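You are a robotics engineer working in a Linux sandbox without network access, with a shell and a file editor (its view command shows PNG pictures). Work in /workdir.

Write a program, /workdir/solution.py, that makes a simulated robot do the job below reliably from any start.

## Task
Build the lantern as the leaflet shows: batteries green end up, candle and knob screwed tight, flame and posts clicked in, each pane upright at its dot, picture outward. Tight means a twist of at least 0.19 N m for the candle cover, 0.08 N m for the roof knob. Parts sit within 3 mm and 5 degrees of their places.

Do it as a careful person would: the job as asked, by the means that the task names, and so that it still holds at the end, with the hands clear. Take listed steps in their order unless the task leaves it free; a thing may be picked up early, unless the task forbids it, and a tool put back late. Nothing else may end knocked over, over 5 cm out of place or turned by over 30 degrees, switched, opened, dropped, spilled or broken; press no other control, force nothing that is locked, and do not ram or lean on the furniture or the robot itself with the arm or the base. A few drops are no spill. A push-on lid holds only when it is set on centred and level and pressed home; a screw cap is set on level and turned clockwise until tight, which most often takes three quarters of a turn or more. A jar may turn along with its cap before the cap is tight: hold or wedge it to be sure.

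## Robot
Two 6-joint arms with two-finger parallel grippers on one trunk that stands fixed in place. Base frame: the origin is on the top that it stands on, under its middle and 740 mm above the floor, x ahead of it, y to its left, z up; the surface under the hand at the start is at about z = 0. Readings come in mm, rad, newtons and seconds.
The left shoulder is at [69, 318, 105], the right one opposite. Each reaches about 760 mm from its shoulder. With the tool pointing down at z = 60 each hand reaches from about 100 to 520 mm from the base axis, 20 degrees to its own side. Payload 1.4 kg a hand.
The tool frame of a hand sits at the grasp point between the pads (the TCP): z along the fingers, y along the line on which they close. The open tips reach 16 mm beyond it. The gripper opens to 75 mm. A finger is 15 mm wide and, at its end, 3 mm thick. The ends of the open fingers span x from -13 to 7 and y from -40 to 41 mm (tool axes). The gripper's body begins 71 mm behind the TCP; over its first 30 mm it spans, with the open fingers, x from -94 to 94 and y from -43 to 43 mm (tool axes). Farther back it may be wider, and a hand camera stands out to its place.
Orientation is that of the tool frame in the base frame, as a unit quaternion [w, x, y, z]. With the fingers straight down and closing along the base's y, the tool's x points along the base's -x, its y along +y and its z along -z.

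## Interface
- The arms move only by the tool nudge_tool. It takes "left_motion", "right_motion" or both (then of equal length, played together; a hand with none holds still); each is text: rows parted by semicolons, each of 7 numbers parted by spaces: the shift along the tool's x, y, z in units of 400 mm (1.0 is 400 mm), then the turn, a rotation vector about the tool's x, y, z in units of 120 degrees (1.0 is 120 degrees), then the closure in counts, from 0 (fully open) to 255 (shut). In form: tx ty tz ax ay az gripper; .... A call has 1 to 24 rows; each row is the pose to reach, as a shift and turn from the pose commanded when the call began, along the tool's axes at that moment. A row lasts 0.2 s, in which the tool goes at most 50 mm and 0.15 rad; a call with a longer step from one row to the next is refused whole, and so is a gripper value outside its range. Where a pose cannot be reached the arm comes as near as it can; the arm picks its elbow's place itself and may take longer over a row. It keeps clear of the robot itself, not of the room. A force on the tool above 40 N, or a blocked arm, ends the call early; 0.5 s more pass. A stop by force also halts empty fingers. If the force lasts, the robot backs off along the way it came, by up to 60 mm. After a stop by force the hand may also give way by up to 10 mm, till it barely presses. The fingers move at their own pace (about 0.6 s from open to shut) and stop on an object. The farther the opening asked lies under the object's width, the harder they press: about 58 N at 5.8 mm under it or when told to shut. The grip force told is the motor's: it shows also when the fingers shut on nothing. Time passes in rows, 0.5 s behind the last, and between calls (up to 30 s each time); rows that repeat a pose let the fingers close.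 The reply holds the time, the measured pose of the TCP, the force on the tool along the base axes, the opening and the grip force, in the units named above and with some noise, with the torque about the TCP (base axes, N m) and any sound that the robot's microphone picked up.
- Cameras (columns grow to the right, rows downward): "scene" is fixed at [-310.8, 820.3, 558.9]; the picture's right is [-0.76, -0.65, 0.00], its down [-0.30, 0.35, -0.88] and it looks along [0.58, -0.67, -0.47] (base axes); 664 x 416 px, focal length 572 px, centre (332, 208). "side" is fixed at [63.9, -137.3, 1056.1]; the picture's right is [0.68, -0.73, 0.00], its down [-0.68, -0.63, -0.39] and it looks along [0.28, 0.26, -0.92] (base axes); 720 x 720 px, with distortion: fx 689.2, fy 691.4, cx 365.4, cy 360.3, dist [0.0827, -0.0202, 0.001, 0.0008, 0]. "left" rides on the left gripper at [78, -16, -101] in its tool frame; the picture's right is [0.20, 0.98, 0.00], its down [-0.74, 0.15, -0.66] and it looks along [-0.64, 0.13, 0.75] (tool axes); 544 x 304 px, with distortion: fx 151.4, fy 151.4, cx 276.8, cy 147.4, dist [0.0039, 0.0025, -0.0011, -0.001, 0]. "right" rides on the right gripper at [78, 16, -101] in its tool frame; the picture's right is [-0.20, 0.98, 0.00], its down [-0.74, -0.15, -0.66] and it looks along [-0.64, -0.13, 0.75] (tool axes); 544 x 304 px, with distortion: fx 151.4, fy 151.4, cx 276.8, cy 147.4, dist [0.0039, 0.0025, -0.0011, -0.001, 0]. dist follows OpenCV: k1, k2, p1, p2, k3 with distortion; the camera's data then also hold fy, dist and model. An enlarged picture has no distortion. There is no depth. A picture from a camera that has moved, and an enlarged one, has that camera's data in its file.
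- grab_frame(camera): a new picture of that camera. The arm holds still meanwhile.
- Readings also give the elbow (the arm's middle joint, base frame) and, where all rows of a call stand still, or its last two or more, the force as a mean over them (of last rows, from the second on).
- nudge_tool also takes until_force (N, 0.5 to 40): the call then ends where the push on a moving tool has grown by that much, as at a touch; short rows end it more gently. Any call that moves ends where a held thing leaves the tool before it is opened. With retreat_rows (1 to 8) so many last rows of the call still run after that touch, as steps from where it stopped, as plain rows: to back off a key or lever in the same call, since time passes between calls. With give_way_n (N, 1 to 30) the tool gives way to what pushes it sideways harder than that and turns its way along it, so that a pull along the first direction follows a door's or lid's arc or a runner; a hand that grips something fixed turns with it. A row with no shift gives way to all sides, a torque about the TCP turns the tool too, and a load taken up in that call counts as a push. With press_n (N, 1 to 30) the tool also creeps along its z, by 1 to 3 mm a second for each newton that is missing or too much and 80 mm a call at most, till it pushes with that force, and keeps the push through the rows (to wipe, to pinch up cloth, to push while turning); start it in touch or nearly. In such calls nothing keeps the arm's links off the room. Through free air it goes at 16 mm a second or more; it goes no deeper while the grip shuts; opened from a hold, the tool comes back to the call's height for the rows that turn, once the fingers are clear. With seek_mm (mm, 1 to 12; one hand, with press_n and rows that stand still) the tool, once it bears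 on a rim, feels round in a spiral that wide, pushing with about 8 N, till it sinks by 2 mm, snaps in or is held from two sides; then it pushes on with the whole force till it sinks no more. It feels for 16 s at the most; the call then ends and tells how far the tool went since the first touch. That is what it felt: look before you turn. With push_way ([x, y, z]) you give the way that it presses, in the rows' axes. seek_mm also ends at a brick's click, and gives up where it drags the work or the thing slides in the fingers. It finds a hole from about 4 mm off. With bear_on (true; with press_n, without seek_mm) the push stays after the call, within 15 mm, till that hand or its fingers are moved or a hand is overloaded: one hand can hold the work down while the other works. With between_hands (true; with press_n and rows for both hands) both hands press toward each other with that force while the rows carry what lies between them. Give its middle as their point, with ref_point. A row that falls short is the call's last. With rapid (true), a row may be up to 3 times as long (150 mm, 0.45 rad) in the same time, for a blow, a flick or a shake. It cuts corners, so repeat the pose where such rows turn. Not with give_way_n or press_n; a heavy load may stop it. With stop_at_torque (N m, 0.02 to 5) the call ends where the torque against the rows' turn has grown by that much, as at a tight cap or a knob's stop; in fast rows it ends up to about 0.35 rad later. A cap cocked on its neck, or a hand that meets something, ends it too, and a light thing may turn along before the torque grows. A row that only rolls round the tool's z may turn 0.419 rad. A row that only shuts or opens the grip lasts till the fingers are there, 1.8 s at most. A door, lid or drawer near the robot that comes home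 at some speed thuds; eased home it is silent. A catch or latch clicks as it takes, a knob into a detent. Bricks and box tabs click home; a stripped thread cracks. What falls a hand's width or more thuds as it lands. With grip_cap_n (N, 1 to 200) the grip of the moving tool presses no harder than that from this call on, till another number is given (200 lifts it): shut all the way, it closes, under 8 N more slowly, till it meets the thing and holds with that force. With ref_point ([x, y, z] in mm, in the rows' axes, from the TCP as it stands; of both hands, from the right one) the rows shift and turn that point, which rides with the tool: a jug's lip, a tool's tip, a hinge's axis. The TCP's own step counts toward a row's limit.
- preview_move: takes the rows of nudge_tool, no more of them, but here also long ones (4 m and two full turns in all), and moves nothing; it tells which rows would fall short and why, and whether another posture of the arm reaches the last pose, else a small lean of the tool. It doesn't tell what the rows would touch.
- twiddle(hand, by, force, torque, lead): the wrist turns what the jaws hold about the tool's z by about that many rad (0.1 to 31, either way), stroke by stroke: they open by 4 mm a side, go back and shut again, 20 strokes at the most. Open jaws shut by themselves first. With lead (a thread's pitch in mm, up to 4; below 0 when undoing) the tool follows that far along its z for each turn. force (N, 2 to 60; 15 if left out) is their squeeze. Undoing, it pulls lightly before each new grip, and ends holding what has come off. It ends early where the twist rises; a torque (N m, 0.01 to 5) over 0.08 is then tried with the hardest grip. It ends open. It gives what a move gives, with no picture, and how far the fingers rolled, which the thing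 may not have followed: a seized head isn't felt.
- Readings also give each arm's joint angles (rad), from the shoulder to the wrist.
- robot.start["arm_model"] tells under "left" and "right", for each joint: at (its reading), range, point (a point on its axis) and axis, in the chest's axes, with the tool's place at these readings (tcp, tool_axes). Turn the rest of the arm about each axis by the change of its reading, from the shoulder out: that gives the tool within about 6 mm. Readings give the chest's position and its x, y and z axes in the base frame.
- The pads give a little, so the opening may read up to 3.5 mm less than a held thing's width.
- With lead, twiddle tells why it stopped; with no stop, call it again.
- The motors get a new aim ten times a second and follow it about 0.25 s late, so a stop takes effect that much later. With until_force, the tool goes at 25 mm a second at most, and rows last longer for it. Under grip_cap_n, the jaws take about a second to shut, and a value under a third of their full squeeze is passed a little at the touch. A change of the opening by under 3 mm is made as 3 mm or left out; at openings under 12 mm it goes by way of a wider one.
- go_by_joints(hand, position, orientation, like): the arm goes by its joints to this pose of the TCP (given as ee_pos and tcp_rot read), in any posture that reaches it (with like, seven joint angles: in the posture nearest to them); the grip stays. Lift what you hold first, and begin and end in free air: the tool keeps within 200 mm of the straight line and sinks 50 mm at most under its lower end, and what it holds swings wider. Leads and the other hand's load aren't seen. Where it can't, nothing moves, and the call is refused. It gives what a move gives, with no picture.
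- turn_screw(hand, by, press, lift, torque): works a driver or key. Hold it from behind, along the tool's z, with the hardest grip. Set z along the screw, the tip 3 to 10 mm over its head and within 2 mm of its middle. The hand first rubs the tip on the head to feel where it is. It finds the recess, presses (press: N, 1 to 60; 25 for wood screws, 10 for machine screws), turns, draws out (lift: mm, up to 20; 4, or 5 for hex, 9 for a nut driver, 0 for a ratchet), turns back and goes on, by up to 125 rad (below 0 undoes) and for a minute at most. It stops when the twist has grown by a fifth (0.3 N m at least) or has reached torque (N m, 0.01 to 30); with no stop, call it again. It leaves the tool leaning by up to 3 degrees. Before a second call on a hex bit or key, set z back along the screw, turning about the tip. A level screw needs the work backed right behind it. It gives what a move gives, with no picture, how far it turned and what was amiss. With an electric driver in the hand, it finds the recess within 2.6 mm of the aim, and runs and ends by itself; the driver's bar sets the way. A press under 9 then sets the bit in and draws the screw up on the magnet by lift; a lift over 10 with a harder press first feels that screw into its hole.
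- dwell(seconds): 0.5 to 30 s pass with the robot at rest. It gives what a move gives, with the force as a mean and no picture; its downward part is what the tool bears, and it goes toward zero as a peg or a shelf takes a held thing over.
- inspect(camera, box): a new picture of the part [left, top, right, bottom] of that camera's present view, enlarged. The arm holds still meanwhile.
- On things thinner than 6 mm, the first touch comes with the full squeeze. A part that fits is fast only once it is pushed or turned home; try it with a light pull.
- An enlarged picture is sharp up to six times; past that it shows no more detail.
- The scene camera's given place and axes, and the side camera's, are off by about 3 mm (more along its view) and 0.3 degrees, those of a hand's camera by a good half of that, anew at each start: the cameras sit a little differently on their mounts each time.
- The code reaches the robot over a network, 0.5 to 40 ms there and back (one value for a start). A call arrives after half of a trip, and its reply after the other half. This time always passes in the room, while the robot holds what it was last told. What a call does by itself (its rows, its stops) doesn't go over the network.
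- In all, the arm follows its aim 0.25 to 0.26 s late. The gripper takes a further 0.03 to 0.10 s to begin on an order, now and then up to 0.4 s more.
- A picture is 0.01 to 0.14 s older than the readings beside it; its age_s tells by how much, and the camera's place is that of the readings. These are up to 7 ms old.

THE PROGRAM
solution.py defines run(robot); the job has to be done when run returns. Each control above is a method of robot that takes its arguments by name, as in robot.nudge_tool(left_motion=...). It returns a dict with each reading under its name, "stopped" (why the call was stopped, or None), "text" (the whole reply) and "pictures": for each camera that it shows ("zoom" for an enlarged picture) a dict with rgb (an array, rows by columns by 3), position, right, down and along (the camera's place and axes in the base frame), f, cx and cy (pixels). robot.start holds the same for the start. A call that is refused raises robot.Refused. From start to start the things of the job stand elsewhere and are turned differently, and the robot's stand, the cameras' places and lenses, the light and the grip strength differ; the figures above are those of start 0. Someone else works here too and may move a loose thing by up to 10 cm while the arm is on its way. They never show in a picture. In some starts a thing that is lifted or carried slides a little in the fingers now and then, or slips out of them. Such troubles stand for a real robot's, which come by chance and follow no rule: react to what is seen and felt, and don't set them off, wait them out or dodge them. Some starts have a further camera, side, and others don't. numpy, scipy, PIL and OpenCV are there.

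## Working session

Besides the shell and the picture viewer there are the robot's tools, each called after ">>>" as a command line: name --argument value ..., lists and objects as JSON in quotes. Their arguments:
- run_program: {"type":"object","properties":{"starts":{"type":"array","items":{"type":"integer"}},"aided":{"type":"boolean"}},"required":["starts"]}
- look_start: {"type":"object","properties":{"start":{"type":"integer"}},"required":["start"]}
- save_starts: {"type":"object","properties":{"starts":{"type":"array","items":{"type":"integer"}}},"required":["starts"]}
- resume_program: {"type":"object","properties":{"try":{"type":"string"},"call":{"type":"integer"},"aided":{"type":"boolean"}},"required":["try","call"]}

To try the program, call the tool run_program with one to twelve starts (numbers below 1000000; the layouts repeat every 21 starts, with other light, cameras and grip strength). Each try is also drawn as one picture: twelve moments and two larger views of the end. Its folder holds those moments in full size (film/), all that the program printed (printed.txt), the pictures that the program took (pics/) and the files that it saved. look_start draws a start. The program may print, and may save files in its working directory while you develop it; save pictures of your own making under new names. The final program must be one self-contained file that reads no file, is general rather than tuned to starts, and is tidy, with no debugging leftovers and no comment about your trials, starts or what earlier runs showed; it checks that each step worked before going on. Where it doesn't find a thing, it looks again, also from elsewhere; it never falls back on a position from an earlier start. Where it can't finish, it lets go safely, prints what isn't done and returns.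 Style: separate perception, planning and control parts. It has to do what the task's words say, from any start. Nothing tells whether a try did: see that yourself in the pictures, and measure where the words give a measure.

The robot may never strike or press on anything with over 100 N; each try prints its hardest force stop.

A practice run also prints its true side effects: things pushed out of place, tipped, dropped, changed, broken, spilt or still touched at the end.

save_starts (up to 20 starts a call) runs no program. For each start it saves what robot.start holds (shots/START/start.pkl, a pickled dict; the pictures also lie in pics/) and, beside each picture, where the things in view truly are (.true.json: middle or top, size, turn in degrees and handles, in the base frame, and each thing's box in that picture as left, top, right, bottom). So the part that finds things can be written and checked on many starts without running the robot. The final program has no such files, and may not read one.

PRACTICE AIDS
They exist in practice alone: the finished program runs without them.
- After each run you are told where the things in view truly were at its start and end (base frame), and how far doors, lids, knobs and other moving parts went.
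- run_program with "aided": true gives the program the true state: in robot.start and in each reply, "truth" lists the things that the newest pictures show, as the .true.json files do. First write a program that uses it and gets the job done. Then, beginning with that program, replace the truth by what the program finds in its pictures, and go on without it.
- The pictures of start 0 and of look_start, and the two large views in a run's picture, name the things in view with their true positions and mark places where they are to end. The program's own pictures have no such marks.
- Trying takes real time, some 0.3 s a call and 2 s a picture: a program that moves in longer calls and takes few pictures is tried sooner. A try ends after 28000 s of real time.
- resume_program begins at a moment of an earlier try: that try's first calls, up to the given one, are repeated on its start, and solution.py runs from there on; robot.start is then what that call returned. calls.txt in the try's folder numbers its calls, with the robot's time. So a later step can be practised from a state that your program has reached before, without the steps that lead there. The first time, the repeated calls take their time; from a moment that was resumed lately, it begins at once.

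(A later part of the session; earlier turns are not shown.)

```bash
cd /workdir && cat src/e_fit.py src/f_belief.py
```

```text
# ============================================================================
# Perception: pictures, and fitting models to their edges
# ============================================================================

class View:
    """One picture, with its lens and the colour that the table top has in it."""

    def __init__(self, camera, picture, grey=None):
        self.camera = camera
        self.rgb = np.asarray(picture["rgb"]).astype(np.float32)
        self.height, self.width = self.rgb.shape[:2]
        axes = np.column_stack([picture["right"], picture["down"], picture["along"]]).astype(float)
        self.told = pose(Rotation.from_matrix(axes).as_matrix(), picture["position"])
        self.focal = vec(picture["f"], picture.get("fy", picture["f"]))
        self.centre = vec(picture["cx"] - 0.5, picture["cy"] - 0.5)
        self.dist = np.array(picture["dist"], float) if picture.get("dist") is not None else np.zeros(5)
        self.table = np.zeros((0, 3))
        self.grey = np.log(np.median(self.rgb.reshape(-1, 3), axis=0) + 8) if grey is None else grey

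    def trimmed(self, share):
        """Cuts this share off each side."""
        x, y = int(share * self.width), int(share * self.height)
        self.rgb, self.centre = np.ascontiguousarray(self.rgb[y:-y, x:-x]), self.centre - (x, y)
        self.height, self.width = self.rgb.shape[:2]
        return self

    def project(self, points):
        """Pixels of points in the camera's frame; points out of sight land far outside."""
        z = np.maximum(points[..., 2], 1e-6)
        x, y = points[..., 0] / z, points[..., 1] / z
        r2 = np.minimum(x * x + y * y, 6.0)
        k1, k2, p1, p2, k3 = self.dist
        wide = (x * x + y * y > 1.3 * ((self.width / self.focal[0]) ** 2 + (self.height / self.focal[1]) ** 2) / 4)
        gain = 1 + r2 * (k1 + r2 * (k2 + r2 * k3))
        u = np.where(wide, x, x * gain + 2 * p1 * x * y + p2 * (r2 + 2 * x * x))
        v = np.where(wide, y, y * gain + p1 * (r2 + 2 * y * y) + 2 * p2 * x * y)
        pixels = np.stack([u, v], -1) * self.focal + self.centre
        return np.where(points[..., 2:3] > 5, np.clip(pixels, -1e4, 1e4), -1e4)

    def rays(self, pixels):
        """Directions in the camera's frame that belong to pixels."""
        K = np.array([[self.focal[0], 0, self.centre[0]], [0, self.focal[1], self.centre[1]], [0, 0, 1]])
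        flat = cv2.undistortPoints(np.array(pixels, float).reshape(-1, 1, 2), K, self.dist).reshape(-1, 2)
        return unit(np.column_stack([flat, np.ones(len(flat))]))

    def inside(self, pixels, margin=1):
        u, v = pixels[..., 0], pixels[..., 1]
        return (u >= margin) & (v >= margin) & (u <= self.width - 1 - margin) & (v <= self.height - 1 - margin)

    def tones(self, rgb):
        """Brightness and hue against the table top, as the materials are listed."""
        L = np.log(np.maximum(rgb, 0) + 8) - self.grey.astype(np.float32)
        return np.stack([L.mean(-1), L[..., 0] - L[..., 1], L[..., 2] - L[..., 1]], -1)


def likeness(tones, material, strictness=1.0):
    """How well tones suit a material (an index, or an array of them), from 0 to 1."""
    d2 = (((tones - MATERIAL_MEAN[material]) / MATERIAL_SPREAD[material]) ** 2).sum(-1)
    return (1 + d2 * (strictness / 6)) ** -3


def sample(image, pixels):
    """The image's values at an array of pixels."""
    flat = np.asarray(pixels, np.float32).reshape(-1, 2)
    size = len(flat)
    padded = np.zeros((-(-max(size, 1) // 512) * 512, 2), np.float32)
    padded[:size] = flat
    values = cv2.remap(image, padded.reshape(-1, 512, 2), None, cv2.INTER_LINEAR, borderMode=cv2.BORDER_REPLICATE)
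    return values.reshape((-1,) + image.shape[2:])[:size].reshape(np.shape(pixels)[:-1] + image.shape[2:])


def hidden(points, bodies, balls=(np.zeros((0, 3)), np.zeros(0))):
    """Which points, in the camera's frame, lie behind one of the bodies (pose, solids, skin) or balls."""
    rays, (centres, radii) = unit(points), balls
    ahead = rays @ centres.T
    nearest = np.clip(ahead, 0, np.linalg.norm(points, axis=1)[:, None])
    covered = ((centres ** 2).sum(1) - 2 * nearest * ahead + nearest ** 2 < radii ** 2).any(1)
    for T, solids, skin in bodies:
        back = inverse(T)
        for solid in solids:
            centre = T[:3, :3] @ solid.centre + T[:3, 3]
            near = ~covered & (centre @ centre - np.maximum(rays @ centre, 0) ** 2 < (solid.radius + 2 * abs(skin)) ** 2)
            if near.any():
                covered[near] = solid.hides(back[:3, 3], apply(back, points[near]), skin)
    return covered


class Trace:
    """The edges of one shape that one picture should show, and the edges found beside them."""

    CHOICES = 4

    def __init__(self, view, shape, T, bodies, balls):
        self.view, self.T = view, T
        rows = shape.edges(inverse(T)[:3, 3])
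        points = apply(T, rows[:, 0:3])
        pixels = view.project(points)
        run = view.project(points + 0.1 * rows[:, 3:6] @ T[:3, :3].T) - pixels
        inward = view.project(points + 0.1 * rows[:, 6:9] @ T[:3, :3].T) - pixels
        normal = unit(run) @ np.array([[0, 1.0], [-1, 0]])
        normal *= -np.sign((normal * inward).sum(1))[:, None]
        keep = view.inside(pixels, 3) & (np.linalg.norm(run, axis=1) * points[:, 2] > 0.012 * view.focal[0])
        keep[keep] = ~hidden(points[keep], [(T, shape.solids, -0.35)] + bodies, balls)
        self.local, self.pixels, self.normal = rows[keep, 0:3], pixels[keep], normal[keep]
        self.inner, self.outer = rows[keep, 9].astype(int), rows[keep, 10].astype(int)
        self.count = int(keep.sum())
        self.scale = view.focal[0] / np.maximum(points[keep, 2], 1.0)

    def moved(self, T):
        """How far each edge moves across itself, in pixels, if the shape has this pose."""
        return ((self.view.project(apply(T, self.local)) - self.pixels) * self.normal).sum(1)

    def search(self, reach):
        """Finds the likeliest edges within this many pixels across each sample."""
        view = self.view
        step = max(1.0, reach / 28)
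        half = int(reach / step) + 4
        offsets = np.arange(-half, half + 1) * step
        line = self.pixels[:, None] + offsets[None, :, None] * self.normal[:, None]
        side = (self.normal @ np.array([[0, 1.0], [-1, 0]]))[:, None] * 1.2 * step
        image = view.rgb if step < 1.5 else cv2.GaussianBlur(view.rgb, (0, 0), 0.45 * step)
        rgb = (sample(image, line) + sample(image, line + side) + sample(image, line - side)) / 3
        slope = np.linalg.norm(rgb[:, 2:] - rgb[:, :-2], axis=-1)
        before = view.tones((rgb[:, 1:-5] + rgb[:, 0:-6]) / 2)
        after = view.tones((rgb[:, 5:-1] + rgb[:, 6:]) / 2)
        low, mid, high = slope[:, 1:-3], slope[:, 2:-2], slope[:, 3:-1]
        contrast = np.linalg.norm((before - after) * vec(1.0, 1.8, 1.5), axis=-1)
        inner, outer = self.inner[:, None], self.outer[:, None]
        suits = likeness(before, inner) * (0.25 + 0.75 * likeness(after, outer))
        suits *= 1 - 0.6 * likeness(after, inner) / (likeness(after, inner) + likeness(before, inner) + 1e-6)
        merit = (mid >= low) * (mid > high) * suits * contrast ** 2 / (contrast ** 2 + 0.03) * mid / (mid + 6)
        merit *= view.inside(line[:, 3:-3], 1)
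        best = np.argsort(-merit, axis=1)[:, :self.CHOICES]
        low, mid, high = (np.take_along_axis(a, best, 1) for a in (low, mid, high))
        fraction = np.clip(0.5 * (low - high) / np.minimum(low - 2 * mid + high, -1e-6), -0.5, 0.5)
        self.found = offsets[3:-3][best] + fraction * step
        self.merit = np.take_along_axis(merit, best, 1)
        self.step = step


class Fit:
    """Fits standardised unknowns, which start at zero with unit spread, to the edges in pictures.

    places(x) gives, for each sight (view, shape), the shape's pose in the camera's frame;
    screens(x) gives, for each sight, the bodies and the balls that may hide it.
    """

    STRAY = 0.06

    def __init__(self, sights, places, screens, size):
        self.sights, self.places, self.screens = sights, places, screens
        self.x, self.cov = np.zeros(size), np.eye(size)
        rng = np.random.default_rng(1)
        for stage in range(5):
            if not self._trace():
                break
            spread = np.sqrt(((self.J @ self.cov) * self.J).sum(1))
            reach = float(np.clip(2.8 * np.percentile(spread, 85), 5, 110))
            self._search(reach)
            last = reach <= 5
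            starts = np.zeros((1, size))
            if not last:
                draws = rng.standard_normal((60 if stage else 160, size)) @ np.linalg.cholesky(self.cov).T
                starts = np.vstack([starts, draws * rng.uniform(0.4, 1.5, (len(draws), 1))])
            self._settle(starts, max(reach / 7, 1.2), max(reach / 30, 0.7), last)
            if last and stage:
                break
        self._judge()

    def _trace(self):
        places, screens = self.places(self.x), self.screens(self.x)
        self.traces = [Trace(view, shape, T, *hide) for (view, shape), T, hide in zip(self.sights, places, screens)]
        self.live = [k for k, t in enumerate(self.traces) if t.count >= 3]
        if not self.live:
            return False
        columns = []
        for axis in np.eye(len(self.x)):
            moved = self.places(self.x + 1e-3 * axis)
            columns.append(np.concatenate([self.traces[k].moved(moved[k]) for k in self.live]) * 1e3)
        self.J = np.column_stack(columns)
        return True

    def _search(self, reach):
        traces = [self.traces[k] for k in self.live]
        for trace in traces:
            trace.search(reach)
        self.found = np.vstack([t.found for t in traces])
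        self.merit = np.vstack([t.merit for t in traces])
        self.noise = np.concatenate([np.hypot(1.2 * t.step, 0.45 * t.scale) for t in traces])

    def _shares(self, moves, width):
        miss = self.found[None] - moves[:, :, None]
        weight = self.merit * np.exp(-0.5 * np.minimum((miss / width) ** 2, 60))
        total = weight.sum(-1) + self.STRAY
        return weight / total[..., None], total

    def _settle(self, steps, wide, narrow, last):
        J, eye = self.J, np.eye(len(self.x))
        for k, width in enumerate(np.geomspace(wide, narrow, 8)):
            shares, total = self._shares(steps @ J.T, width)
            if k in (2, 5, 7):
                merit = np.log(total).sum(1) * 0.25 - 0.5 * ((steps + self.x) ** 2).sum(1)
                keep = np.argsort(-merit)[:{2: 30, 5: 6, 7: 1}[k]]
                steps, shares = steps[keep], shares[keep]
            trust = 1 / np.maximum(self.noise, 1.5 * width) ** 2
            weights = shares.sum(-1) * trust
            H = (J.T[None] * weights[:, None, :]) @ J + eye
            pull = ((shares * self.found).sum(-1) * trust) @ J - self.x
            steps = np.linalg.solve(H, pull[..., None])[..., 0]
        self.x = self.x + steps[0]
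        self.info = H[0]
        self.cov = np.linalg.inv(H[0] if last else (H[0] - eye) / 3 + eye)
        self.moves = J @ steps[0]

    def _judge(self):
        """For each sight: how many samples it has, the share of them that met an edge, and that share by the edges' merit."""
        self.counts = [t.count for t in self.traces]
        self.support, self.quality = [0.0] * len(self.traces), [0.0] * len(self.traces)
        at = 0
        for k in self.live:
            t = self.traces[k]
            miss = np.abs(t.found - self.moves[at:at + t.count, None])
            merit = (t.merit * (miss < np.maximum(1.2, 0.4 * t.scale)[:, None])).max(1)
            t.met = merit > self.STRAY
            self.support[k], self.quality[k] = float(t.met.mean()), float(np.minimum(merit / 0.3, 1).mean())
            at += t.count


# ============================================================================
# Perception: the belief about arms, cameras and things
# ============================================================================

class Thing:
    """Something with an uncertain pose on its parent: a hand, another thing, or the table (None)."""

    def __init__(self, kind, local, parent=None):
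        self.kind, self.local, self.parent = kind, local, parent
        self.slot, self.sightings, self.votes = None, [], np.zeros(4)


def root_of(thing):
    return thing if thing is None or thing.parent is None or thing.parent in HANDS else root_of(thing.parent)


def spreads(sideways=0.0, upward=0.0, tilt=0.0, yaw=0.0):
    return vec(sideways, sideways, upward, tilt, tilt, yaw)


class Belief:
    """One Kalman filter over the poses of all things and cameras, and the errors of the joints.

    A joint's error is the sum of: an offset, a bend under weight, play taken up by weight, play
    taken up by the last motion, and two leftovers that fade as the joint moves far or a little.
    """

    JOINT_SPREADS = np.array([[0.045] * 6, [0, 0.002, 0.002, 0.01, 0.01, 0], [0, 0.004, 0.004, 0.004, 0.003, 0.002],
                              [0.001] + [0.0007] * 5, [0.0035] * 6, [0.0013] + [0.0008] * 5])
    PLAY = vec(0.0023, 0.0005, 0.0005, 0.0005, 0.0006, 0.0005)
    FADES = {4: 0.4, 5: 0.005}

    def __init__(self, start):
        self.x, self.P = np.zeros(0), np.zeros((0, 0))
        self.things, self.cameras, self.feet, self.fingers, self.joint_slots = [], {}, {}, {}, {}
        self.q, self.opening, self.lash, self.features, self.spare = {}, {}, {}, {}, []
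        for hand in HANDS:
            self.feet[hand] = self._enter(Thing(None, arm_foot(hand)), vec(7, 7, 5, 0.015, 0.015, 0.002))
            self.joint_slots[hand] = self._grow(self.JOINT_SPREADS.ravel())
            self.x[self.joint_slots[hand]][18:24] = -self.PLAY
            self.fingers[hand] = {side: self._enter(Thing(FINGER_KINDS[side], shift(), hand), spreads(0.15, 0.15, 0.002, 0.002))
                                  for side in (-1, 1)}
            self.q[hand], self.lash[hand] = joints_of(hand, start), np.zeros(6)
        self.read(start)
        for name, picture in start["pictures"].items():
            told = View(name, picture).told
            if name in HANDS:
                camera = Thing(None, inverse(tool_pose(arm_foot(name), self.q[name])) @ told, name)
                self.cameras[name] = self._enter(camera, vec(2, 2, 2.5, 0.005, 0.005, 0.005))
            else:
                self.cameras[name] = self._enter(Thing(None, told), vec(3, 3, 5, 0.005, 0.005, 0.005))

    def _grow(self, spread):
        slot = slice(len(self.x), len(self.x) + len(spread))
        self.x = np.concatenate([self.x, np.zeros(len(spread))])
        self.P = np.pad(self.P, (0, len(spread)))
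        self.P[slot, slot] = np.diag(np.square(spread))
        return slot

    def _enter(self, thing, spread):
        thing.slot = self._grow(spread)
        return thing

    def add(self, kind, T, spread, parent=None):
        thing = Thing(kind, T)
        thing.slot = self.spare.pop() if self.spare else self._grow(np.zeros(6))
        self.things.append(thing)
        self.put(thing, T, spread, parent)
        return thing

    def drop(self, thing):
        self.things.remove(thing)
        self.spare.append(thing.slot)

    def read(self, reading, approach=None):
        """Takes in the arms' readings; approach holds, by hand, the posture that the arm last came from."""
        for hand in HANDS:
            for q in ([approach[hand]] if approach and hand in approach else []) + [joints_of(hand, reading)]:
                self._turn_joints(hand, q)
            self.features[hand] = self._features(hand, self.q[hand])
            self.opening[hand] = float(reading[hand + "_width"])
            for side, finger in self.fingers[hand].items():
                finger.local = shift(0, side * self.opening[hand] / 2, 0)

    def _turn_joints(self, hand, q):
        travel = q - self.q[hand]
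        self.q[hand], self.lash[hand] = q, self._lash(hand, q)
        for row, fade in self.FADES.items():
            at = self.joint_slots[hand].start + 6 * row + np.arange(6)
            kept = np.exp(-(np.abs(travel) + min(np.abs(travel).max(), 0.004)) / fade)
            self.x[at] *= kept
            self.P[at] *= kept[:, None]
            self.P[:, at] *= kept
            self.P[at, at] += (1 - kept ** 2) * self.JOINT_SPREADS[row] ** 2

    def _lash(self, hand, q):
        """To which side each joint's play is taken up after a move to this read posture, from -1 to 1."""
        play = np.maximum(-self.x[self.joint_slots[hand]][18:24], 0.001)
        return np.clip(self.lash[hand] + (q - self.q[hand]) / play, -1, 1)

    def _features(self, hand, q, kept=(1.0, 1.0)):
        torque = joint_screws(arm_foot(hand), q)[1]
        terms = np.ones(6), torque, np.tanh(torque / 0.05), self._lash(hand, q), np.ones(6) * kept[0], np.ones(6) * kept[1]
        return np.hstack([np.diag(term) for term in terms])

    def joint_error(self, hand, q=None):
        """True less read angles: now, or as expected in another read posture."""
        features = self.features[hand]
        if q is not None:
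            features = self._features(hand, q, [np.exp(-np.abs(q - self.q[hand]) / fade) for fade in self.FADES.values()])
        return features @ self.x[self.joint_slots[hand]]

    def posture(self, hand):
        return self.q[hand] + self.joint_error(hand)

    def reading_for(self, hand, posture):
        """The reading at which the arm will truly have this posture."""
        q = posture - self.joint_error(hand)
        for _ in range(4):
            q = posture - self.joint_error(hand, q)
        return q

    def frame(self, node, x=None):
        """The pose of a thing or of a hand's tool in the base frame, for this state."""
        x = self.x if x is None else x
        if node is None:
            return np.eye(4)
        if node in HANDS:
            return tool_pose(self.frame(self.feet[node], x), self.q[node] + self.features[node] @ x[self.joint_slots[node]])
        return self.frame(node.parent, x) @ node.local @ nudge_of(x[node.slot])

    def foot(self, hand):
        return self.frame(self.feet[hand])

    def held(self, hand):
        return next((thing for thing in self.things if thing.parent == hand), None)

    def _slope(self, node):
        """How the node's frame moves with the state, as twists in the base frame."""
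        if node is None:
            return np.zeros((6, len(self.x)))
        if node in HANDS:
            J = self._slope(self.feet[node])
            J[:, self.joint_slots[node]] = joint_screws(self.foot(node), self.posture(node))[0] @ self.features[node]
        else:
            J = self._slope(node.parent)
            J[:, node.slot] = adjoint(self.frame(node))
        return J

    def slope(self, node, other, at):
        """How the node moves against the other with the state, as twists in the frame at."""
        return adjoint(inverse(at)) @ (self._slope(node) - self._slope(other))

    def doubt(self, node, other, point):
        """The spread of a point of the node against the other, along the base axes and about them."""
        G = self.slope(node, other, shift(*point))
        return np.sqrt(np.maximum(np.diag(G @ self.P @ G.T), 0))

    def put(self, thing, T, spread, parent=None, axes=None):
        """Forgets where a thing was; it is now at T, with this spread along the given axes."""
        thing.parent, thing.local = parent, inverse(self.frame(parent)) @ T
        self.x[thing.slot], self.P[thing.slot], self.P[:, thing.slot] = 0, 0, 0
        self.loosen(thing, spread, axes)

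    def loosen(self, thing, spread, axes=None):
        """Allows for a thing having moved by this much, along the base axes or along and about given ones."""
        T = self.frame(thing)
        A = adjoint(inverse(T) @ (pose(None, T[:3, 3]) if axes is None else axes)) * spread
        self.P[thing.slot, thing.slot] += A @ A.T

    def jolt(self, thing, much=1.0):
        """Allows for a thing having slid in the fingers, or with all that it is part of over the table."""
        root = root_of(thing)
        if root.parent in HANDS:
            self.loosen(root, much * vec(4, 0.5, 4, 0.04, 0.16, 0.03), self.frame(root.parent) @ shift(0, 0, 6))
        else:
            self.loosen(root, much * spreads(6, 0, 0, 0.1))

    def hand_over(self, thing, parent):
        """Lets a thing ride on another parent from where it is."""
        T = self.frame(thing)
        F = np.eye(len(self.x))
        F[thing.slot] = self.slope(thing, parent, T)
        self.P = F @ self.P @ F.T
        thing.parent, thing.local, self.x[thing.slot] = parent, inverse(self.frame(parent)) @ T, 0

    def turn(self, thing, angle):
        """Counts a thing's own axes as turned about its z."""
        A = adjoint(turn_z(-angle))
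        thing.local = thing.local @ turn_z(angle)
        self.P[thing.slot] = A @ self.P[thing.slot]
        self.P[:, thing.slot] = self.P[:, thing.slot] @ A.T

    def pin(self, thing, other, axes, spread):
        """Takes in that a thing's pose against the other is right within this spread (infinite where unknown)."""
        known = np.isfinite(spread)
        G = self.slope(thing, other, axes)[known]
        K = np.linalg.solve(G @ self.P @ G.T + np.diag(spread[known] ** 2), G @ self.P).T
        self.correct(0, K @ G @ self.P)

    def correct(self, change, gain):
        self.x = self.x + change
        self.P = self.P - (gain + gain.T) / 2
        for thing in self.things:
            thing.local, self.x[thing.slot] = thing.local @ nudge_of(self.x[thing.slot]), 0

    def balls(self, hand):
        """The balls that fill an arm as it stands."""
        centres, radii = arm_balls(self.foot(hand), self.posture(hand)[None], hand_balls(hand, self.opening[hand]))
        return centres[0], radii
```

```bash
cd /workdir && cat src/g_eyes.py src/h_find.py
```

```text
# ============================================================================
# Perception: looking at things
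# ============================================================================

class Eyes:
    """Takes pictures and corrects the belief by them."""

    ENOUGH, GOOD = 0.42, 0.7
    BLUR = vec(0.08, 0.08, 0.08, 0.0015, 0.0015, 0.0015)

    def __init__(self, robot, belief):
        self.robot, self.belief = robot, belief
        self.lenses = {name: View(name, picture) for name, picture in robot.start["pictures"].items()}

    def eye(self, camera):
        return self.belief.frame(self.belief.cameras[camera])

    def whole(self, camera):
        return View(camera, self.robot.grab_frame(camera=camera)["pictures"][camera], self.lenses[camera].grey)

    def part(self, camera, box):
        reply = self.robot.inspect(camera=camera, box=[int(round(v)) for v in box])
        return View(camera, reply["pictures"]["zoom"], self.lenses[camera].grey)

    def panorama(self, camera):
        """All that a camera sees, pieced together from enlarged pictures."""
        lens, count = self.lenses[camera], 3 if camera in HANDS else 2
        size = vec(lens.width, lens.height)
        span = size / (count - 0.1)
        corners = itertools.product(*np.linspace(0, size - span, count).T)
        tiles = [self.robot.inspect(camera=camera, box=[int(v) for v in (*low, *(low + span))])["pictures"]["zoom"] for low in corners]
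        focal = tiles[0]["f"]
        gain = focal / lens.focal[0]
        centre, canvas = (lens.centre + 0.5) * gain, np.zeros((*(size[::-1] * gain).astype(int), 3), np.uint8)
        for tile in tiles:
            k = focal / tile["f"]
            warp = np.column_stack([k * np.eye(2), centre - 0.5 - k * vec(tile["cx"] - 0.5, tile["cy"] - 0.5)])
            cv2.warpAffine(np.asarray(tile["rgb"], np.uint8), warp, canvas.shape[1::-1], canvas, borderMode=cv2.BORDER_TRANSPARENT)
        return View(camera, dict(tiles[0], rgb=canvas, f=focal, fy=focal, cx=centre[0], cy=centre[1]), lens.grey).trimmed(0.022)

    def close_up(self, camera, points, margin):
        """An enlarged picture of these points and so many mm around them; None if they are out of view."""
        lens, local = self.lenses[camera], apply(inverse(self.eye(camera)), points)
        pixels = lens.project(local)
        seen = lens.inside(pixels, 4)
        if not seen.any():
            return None
        size = vec(lens.width, lens.height)
        border = margin * lens.focal[0] / local[seen, 2].min()
        low, high = pixels[seen].min(0) - border, pixels[seen].max(0) + border
        half = size / 2 * np.clip(((high - low) / size).max(), 1 / 6, 1)
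        middle = np.clip((low + high) / 2, half, size - half)
        return self.part(camera, np.concatenate([middle - half, middle + half]))

    def screens(self, camera, x=None):
        """What may hide something from a camera: bodies in its frame, and the arms' balls."""
        belief = self.belief
        back = inverse(belief.frame(belief.cameras[camera], x))
        things = belief.things + [finger for hand in HANDS for finger in belief.fingers[hand].values()]
        bodies = {thing: (back @ belief.frame(thing, x), thing.kind.shape.solids, thing.kind.skin) for thing in things}
        bodies.update({hand: (back @ belief.frame(hand, x), PALM, 2.0) for hand in HANDS})
        centres, radii = (np.concatenate(a) for a in zip(*([b[-COARSE_BALLS:] for b in belief.balls(hand)] for hand in HANDS)))
        centres = apply(back, centres)
        outside = np.linalg.norm(centres, axis=1) > radii + 3
        return bodies, (centres[outside], radii[outside])

    def sees(self, camera, points, but=()):
        """Which of these points a camera has in view."""
        local = apply(inverse(self.eye(camera)), points)
        bodies, balls = self.screens(camera)
        covered = hidden(local, [body for thing, body in bodies.items() if thing not in but], balls)
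        return self.lenses[camera].inside(self.lenses[camera].project(local), 4) & ~covered

    def study(self, view, things, jolts=True):
        """Corrects the belief by a picture. Tells for each thing in view the share of its edges that were found."""
        shares, things, tried = {}, list(things), set()
        if view is None:
            return shares
        fit, K = self.fit(view, things)
        while True:
            seen = {t: share for t, share, count in zip(things, fit.support, fit.counts) if count >= 8}
            shares.update(seen)
            if not seen:
                return shares
            worst = min(seen, key=seen.get)
            if jolts and seen[worst] < self.GOOD and root_of(worst) not in tried:
                tried.add(root_of(worst))
                fit, K = self.second_opinion(view, things, worst, fit, K)
            elif seen[worst] >= self.ENOUGH:
                self.accept(fit, K)
                return shares
            elif len(seen) > 1:
                things = [t for t in seen if t is not worst]
                fit, K = self.fit(view, things)
            else:
                return shares

    def accept(self, fit, K):
        self.belief.correct(K @ fit.x, K @ (np.eye(len(fit.x)) - fit.cov) @ K.T)

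    def second_opinion(self, view, things, suspect, fit, K):
        """Fits again as if one thing had been jolted, and keeps that if it explains much more."""
        before, k = self.belief.P.copy(), things.index(suspect)
        self.belief.jolt(suspect)
        other, other_K = self.fit(view, things)
        gain = np.dot(other.support, other.counts) - np.dot(fit.support, fit.counts)
        if other.support[k] > max(fit.support[k] + 0.14, 0.58) and gain > 7:
            trace("jolted", suspect.kind.name, fit.support[k], other.support[k])
            return other, other_K
        self.belief.P = before
        return fit, K

    def fit(self, view, things):
        """Fits things to a picture. Gives the fit, and how the state follows from its unknowns."""
        belief, camera = self.belief, self.belief.cameras[view.camera]
        middles = [shift(*t.kind.middle) for t in things]
        weight = np.tile(vec(1, 1, 1, 50, 50, 50), len(things))
        G = np.vstack([belief.slope(t, camera, belief.frame(t) @ M) for t, M in zip(things, middles)]) * weight[:, None]
        blur = (np.tile(self.BLUR, len(things)) * weight) ** 2
        values, vectors = np.linalg.eigh(G @ belief.P @ G.T + np.diag(blur))
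        standard = vectors / np.sqrt(values)
        K, B = belief.P @ G.T @ standard, (blur / weight)[:, None] * standard

        def places(u):
            x = belief.x + K @ u
            back = inverse(belief.frame(camera, x))
            return [back @ belief.frame(t, x) @ M @ nudge_of(b) @ inverse(M) for t, M, b in zip(things, middles, (B @ u).reshape(-1, 6))]

        def screens(u):
            bodies, balls = self.screens(view.camera, x=belief.x + K @ u)
            return [([body for other, body in bodies.items() if other is not t], balls) for t in things]

        return Fit([(view, t.kind.shape) for t in things], places, screens, len(values)), K

    def look(self, cameras, things, points, margin=14):
        """Studies a close-up of these points from each camera that has them in view; tells the best shares."""
        best = {}
        for camera in cameras:
            if camera in self.lenses and self.sees(camera, points, but=things).any():
                for thing, share in self.study(self.close_up(camera, points, margin), things).items():
                    best[thing] = max(best.get(thing, 0), share)
        return best


# ============================================================================
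# Perception: finding things
# ============================================================================

def lying(kind, roll=0.0):
    """A kind on its side, with its middle over the origin."""
    T = turn_y(math.pi / 2) @ turn_z(roll) @ shift(0, 0, -kind.middle[2])
    return shift(0, 0, -apply(T, kind.points)[:, 2].min()) @ T


def on_axis(*heights):
    return np.outer(heights, UP)


class Quarry:
    """How to look for a kind: how many there are, the material that some of its points show, the pitch
    of the search, how it may rest at first and after a fall, and how far it may lean."""

    def __init__(self, count, material, keys, pitch, rests, falls=(), lean=0.002):
        self.count, self.material, self.keys, self.pitch = count, MATERIAL_INDEX[material], keys, pitch
        self.rests, self.falls, self.lean = list(rests), list(falls), lean


QUARRIES = {
    BASE: Quarry(1, "brown", ring(55, BASE_TOP, count=8), 6, [shift()]),
    ROOF: Quarry(1, "slate", ring(38, 28, count=6), 6, [shift()]),
    FRAME: Quarry(1, "brown", ring(55, 8, count=8), 6, [shift(z=18)], [shift()]),
    COVER: Quarry(1, "wax", on_axis(31, 50), 5, [shift()], [lying(COVER)]),
    **{kind: Quarry(1, colour, on_axis(16, 100, 105), 5, [shift(z=5)], lean=0.05) for colour, kind in PANES.items()},
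    POST: Quarry(4, "brown", on_axis(25, 50, 75, 100), 3.5, [shift(z=19)], [lying(POST)], 0.05),
    BATTERY: Quarry(3, "lime", on_axis(44), 2.5, [shift()], [lying(BATTERY), shift(z=5)]),
    FLAME: Quarry(1, "orange", on_axis(17), 2.5, [lying(FLAME), shift(z=5)], [shift(z=17) @ lying(FLAME)], 0.03),
    KNOB: Quarry(1, "red", on_axis(18), 3, [shift(), shift(z=17)], [lying(KNOB)]),
    BAR: Quarry(1, "wood", ring(15, 17, count=4), 7, [shift()]),
    LEAFLET: Quarry(1, "paper", on_axis(*range(40, 280, 20)), 14, [turn_x(-0.425)], lean=0.01),
}


class Colours:
    """For each material, how much each pixel of a picture is like it."""

    def __init__(self, view):
        self.view, self.tones = view, view.tones(cv2.GaussianBlur(view.rgb, (0, 0), 1.0))
        self.maps, self.sighted = {}, []

    def at(self, material, points):
        """The likeness at points in the camera's frame; NaN out of view."""
        if material not in self.maps:
            self.maps[material] = np.pad(likeness(self.tones, material, 2.5), 1, constant_values=np.nan)
        view, depth = self.view, np.maximum(points[..., 2], 1e-3)
        u, v = (np.clip(points[..., k] / depth * view.focal[k] + view.centre[k] + 1.5, 0, size + 1).astype(np.int32)
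                for k, size in enumerate((view.width, view.height)))
        return self.maps[material][v, u]


class Finder:
    """Searches undistorted pictures for things, enters them in the belief and keeps count of their sightings."""

    def __init__(self, belief, eyes):
        self.belief, self.eyes = belief, eyes

    def probes(self, parts, T, eye, step):
        """Pairs of points, against T's origin, just inside and outside the outline of parts (kind, pose on T); and the materials."""
        back, rows = shift(*-eye), []
        for kind, local in parts:
            E = kind.shape.edges(apply(inverse(T @ local), eye))
            E = E[E[:, 10] == 0]
            R = (T @ local)[:3, :3]
            rows.append(np.column_stack([apply(T @ local, E[:, :3]), E[:, 3:6] @ R.T, E[:, 6:9] @ R.T, E[:, 9]]))
        E = np.vstack(rows)
        E = E[::1 + len(E) // 110]
        sight = unit(E[:, :3] - eye)
        out = unit(np.cross(E[:, 3:6], sight))
        out *= -np.sign((out * E[:, 6:9]).sum(1))[:, None] * step
        bodies = [(back @ T @ local, kind.shape.solids, -0.35) for kind, local in parts]
        rim = ~hidden(E[:, :3] + out - eye + 300 * sight, bodies)
        return E[rim, :3] - out[rim] - T[:3, 3], E[rim, :3] + out[rim] - T[:3, 3], E[rim, 9].astype(int)

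    def hunches(self, colours, parts, rest, spots, pitch, span):
        """For each spot on the table: how well the outline of parts fits there at best, and at which yaw."""
        eye = self.eyes.eye(colours.view.camera)
        reach = max(np.linalg.norm(apply(rest @ local, kind.points)[:, :2], axis=1).max() for kind, local in parts)
        yaws = np.linspace(0, span, int(span * reach / pitch / 1.2) + 1, endpoint=False)
        scores = np.zeros((len(spots), len(yaws)))
        cells = np.unique(np.round(unit(spots - eye[:3, 3]) * 4), axis=0, return_inverse=True)[1].ravel()
        for cell in range(cells.max() + 1):
            some = np.flatnonzero(cells == cell)
            middle = spots[some].mean(0)
            origins = apply(inverse(eye), spots[some] + rest[:3, 3] * UP).astype(np.float32)[:, None]
            step = max(0.7 * pitch, 2 * norm(middle - eye[:3, 3]) / colours.view.focal[0])
            for k, yaw in enumerate(yaws):
                T = standing(*middle, yaw) @ shift(*rest[:3, 3] * UP)
                inner, outer, materials = self.probes([(kind, shift(*-rest[:3, 3] * UP) @ rest @ local) for kind, local in parts],
                                                      T, eye[:3, 3], step)
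                for material in np.unique(materials):
                    a, b = (colours.at(material, origins + (side[materials == material] @ eye[:3, :3]).astype(np.float32))
                            for side in (inner, outer))
                    scores[some, k] += np.nan_to_num((a - b) / (a + b + 0.25), nan=0.1).clip(-0.1, 0.55).sum(1) / len(materials) / 0.55
        return scores.max(1), yaws[scores.argmax(1)]

    def explained(self, colours, kind, keys):
        """Which sets of key points show something of the same colour that has been sighted in this picture."""
        back = inverse(self.eyes.eye(colours.view.camera))
        bodies = [(back @ self.belief.frame(t), t.kind.shape.solids, 2.0) for t in colours.sighted
                  if QUARRIES[t.kind].material == QUARRIES[kind].material]
        return hidden(3 * apply(back, keys.reshape(-1, 3)), bodies).reshape(keys.shape[:2]).mean(1) > 0.6

    def candidates(self, colours, kind, spots, rests):
        """The likeliest poses of a kind at these spots, the best first."""
        quarry, back = QUARRIES[kind], inverse(self.eyes.eye(colours.view.camera))
        found = []
        for rest in rests:
            level = abs(rest[2, 2]) > 0.999
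            keys = apply(rest, quarry.keys)
            keys = keys if level else keys * UP if kind is LEAFLET else (keys * UP)[:1]
            like = np.nan_to_num(colours.at(quarry.material, apply(back, spots[:, None] + keys)), nan=0.1).mean(1)
            likely = np.argsort(-like)[:min(4000, (like > 0.12).sum())]
            likely = likely[~self.explained(colours, kind, spots[likely, None] + keys)]
            if len(likely):
                folds = (4 if kind is BASE else 2 if kind in PANES.values() else kind.folds or np.inf) if level else 1
                scores, yaws = self.hunches(colours, [(kind, shift())], rest, spots[likely], quarry.pitch, 2 * math.pi / folds)
                found += [(score, standing(*spot, yaw) @ rest) for score, spot, yaw in zip(scores, spots[likely], yaws) if score > 0.3]
        best = []
        for score, T in sorted(found, key=lambda pair: -pair[0]):
            if all(norm(T[:3, 3] - other[:3, 3]) > max(4 * quarry.pitch, 0.6 * kind.radius) for other in best):
                best.append(T)
                trace("hunch", kind.name, round(score, 2), T[:3, 3])
                if len(best) > quarry.count + 2:
                    break
        return best

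    def place(self, thing, T, camera, quarry):
        """Puts a thing where a camera seems to show it, as unsure as that camera's pose is."""
        belief, middle = self.belief, apply(T, thing.kind.middle)
        belief.put(thing, T, spreads(300, 0.15 + 25 * quarry.lean * (quarry.lean > 0.002), quarry.lean, 1), axes=shift(*middle))
        ray = along(middle - self.eyes.eye(camera)[:3, 3], middle)
        belief.pin(thing, belief.cameras[camera], ray, vec(0.7 * quarry.pitch, 0.7 * quarry.pitch, *[np.inf] * 4))
        reach = np.linalg.norm((apply(T, thing.kind.points) - middle)[:, :2], axis=1).max()
        belief.pin(thing, belief.cameras[camera], shift(*middle), vec(*[np.inf] * 5, min(quarry.pitch / reach, 0.25)))

    def overlaps(self, thing):
        """Whether another thing takes up the same room."""
        T = self.belief.frame(thing)
        points = apply(T, 0.7 * thing.kind.points + 0.3 * thing.kind.middle)
        for other in self.belief.things:
            if other is not thing and root_of(other) is not thing:
                local = apply(inverse(self.belief.frame(other)), points)
                depth = np.min([solid.distance(local) for solid in other.kind.shape.solids], axis=0)
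                if (depth < (9 if other.kind is thing.kind else -1)).mean() > 0.3 and (other.kind is thing.kind or self.sure(other)):
                    return True
        return False

    def sight(self, colours, thing, least):
        """Fits one thing to a picture and notes how well it showed. Tells whether that was this well."""
        view = colours.view
        fit, K = self.eyes.fit(view, [thing])
        quality, count = fit.quality[0] * (fit.x @ fit.x < 30), fit.counts[0]
        if count < 14:
            return False
        trace("sight", thing.kind.name, round(quality, 2), count, round(float(fit.x @ fit.x), 1), self.belief.frame(thing)[:3, 3])
        thing.sightings.append((self.eyes.eye(view.camera)[:3, 3], quality, count))
        if quality >= least:
            self.eyes.accept(fit, K)
            self.orient(colours, thing)
            colours.sighted.append(thing)
        return quality >= least

    def merit(self, thing):
        return sum(np.clip(quality - 0.42, -0.15, 0.5) * min(count / 30, 1) for _, quality, count in thing.sightings)

    def sure(self, thing):
        """Whether a thing has shown well from different sides."""
        eyes = np.array([eye for eye, quality, _ in thing.sightings if quality > 0.58]).reshape(-1, 3)
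        rays = unit(eyes - apply(self.belief.frame(thing), thing.kind.middle))
        return len(rays) > 1 and (rays @ rays.T).min() < 0.96 and self.merit(thing) > 0.55

    def orient(self, colours, thing):
        """Turns the base by its dots, and a pane by its picture, where the outline cannot tell."""
        camera, T = colours.view.camera, self.belief.frame(thing)
        back = inverse(self.eyes.eye(camera))
        if thing.kind is BASE:
            dots = apply(T, [(x * DOT_REACH, y * DOT_REACH, BASE_TOP) for x, y in SIDES.values()])
            for k, colour in enumerate(SIDES):
                thing.votes += np.roll(np.nan_to_num(colours.at(MATERIAL_INDEX[colour], apply(back, dots))), -k)
        elif thing.kind in PANES.values():
            side = unit(apply(inverse(back @ T), vec(0, 0, 0)) - thing.kind.middle)[1]
            face = apply(T, box_corners(range(-30, 31, 6), (math.copysign(1.5, side),), range(22, 90, 6)))
            like = colours.at(QUARRIES[thing.kind].material, apply(back, face[self.eyes.sees(camera, face, [thing])]))
            if abs(side) > 0.25 and np.isfinite(like).sum() > 60:
                pictured = np.mean(like[np.isfinite(like)] < 0.25 * np.nanpercentile(like, 90)) > 0.12
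                thing.votes[0 if pictured == (side < 0) else 2] += abs(side)
        k = int(thing.votes.argmax())
        self.belief.turn(thing, k * math.pi / 2)
        thing.votes = np.roll(thing.votes, -k)

    def review(self, colours, things):
        """Sights known things, the surest first, and forgets those that prove unreal."""
        for thing in sorted(things, key=lambda t: -min(self.merit(t), 1) * min(t.kind.radius + t.kind.high[2] / 3, 80)):
            if not self.sight(colours, thing, 0.5) and self.merit(thing) < 0.08:
                self.belief.drop(thing)

    def discover(self, colours, kind, outline, falls=False):
        """Enters the things of a kind that a picture shows within an outline (x and y ranges)."""
        quarry = QUARRIES[kind]
        spots = box_corners(*(np.arange(low, high, quarry.pitch) for low, high in outline), (0,))
        for T in self.candidates(colours, kind, spots, quarry.rests + quarry.falls * falls):
            if not self.explained(colours, kind, apply(T, quarry.keys)[None])[0]:
                thing = self.belief.add(kind, T, spreads())
                self.place(thing, T, colours.view.camera, quarry)
                if self.overlaps(thing) or not self.sight(colours, thing, 0.6):
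                    self.belief.drop(thing)

    def all_of(self, kind):
        return sorted((t for t in self.belief.things if t.kind is kind), key=lambda t: -self.merit(t))

    def missing(self):
        return [kind for kind, quarry in QUARRIES.items() if sum(self.sure(t) for t in self.all_of(kind)) < quarry.count]

    def take_grey(self, view):
        """Learns the colour that the table top has for a camera."""
        points = box_corners(range(60, 540, 10), range(-400, 500, 10), (0,))
        pixels = view.project(apply(inverse(self.eyes.eye(view.camera)), points[self.eyes.sees(view.camera, points)]))
        lens = self.eyes.lenses[view.camera]
        lens.table = np.vstack([lens.table, sample(view.rgb, pixels[view.inside(pixels)])])
        if len(lens.table) > 30:
            view.grey = lens.grey = np.log(np.median(lens.table, axis=0) + 8)

    def scan(self, view, kinds=QUARRIES):
        """Takes in one picture of the survey."""
        self.take_grey(view)
        colours = Colours(view)
        self.review(colours, self.belief.things)
        for kind in self.missing():
            if kind in kinds:
                self.discover(colours, kind, LEAFLET_RANGE if kind is LEAFLET else TABLE_RANGE)


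TABLE_RANGE = ((20, 600), (-660, 660))
LEAFLET_RANGE = ((470, 690), (-500, 500))
```

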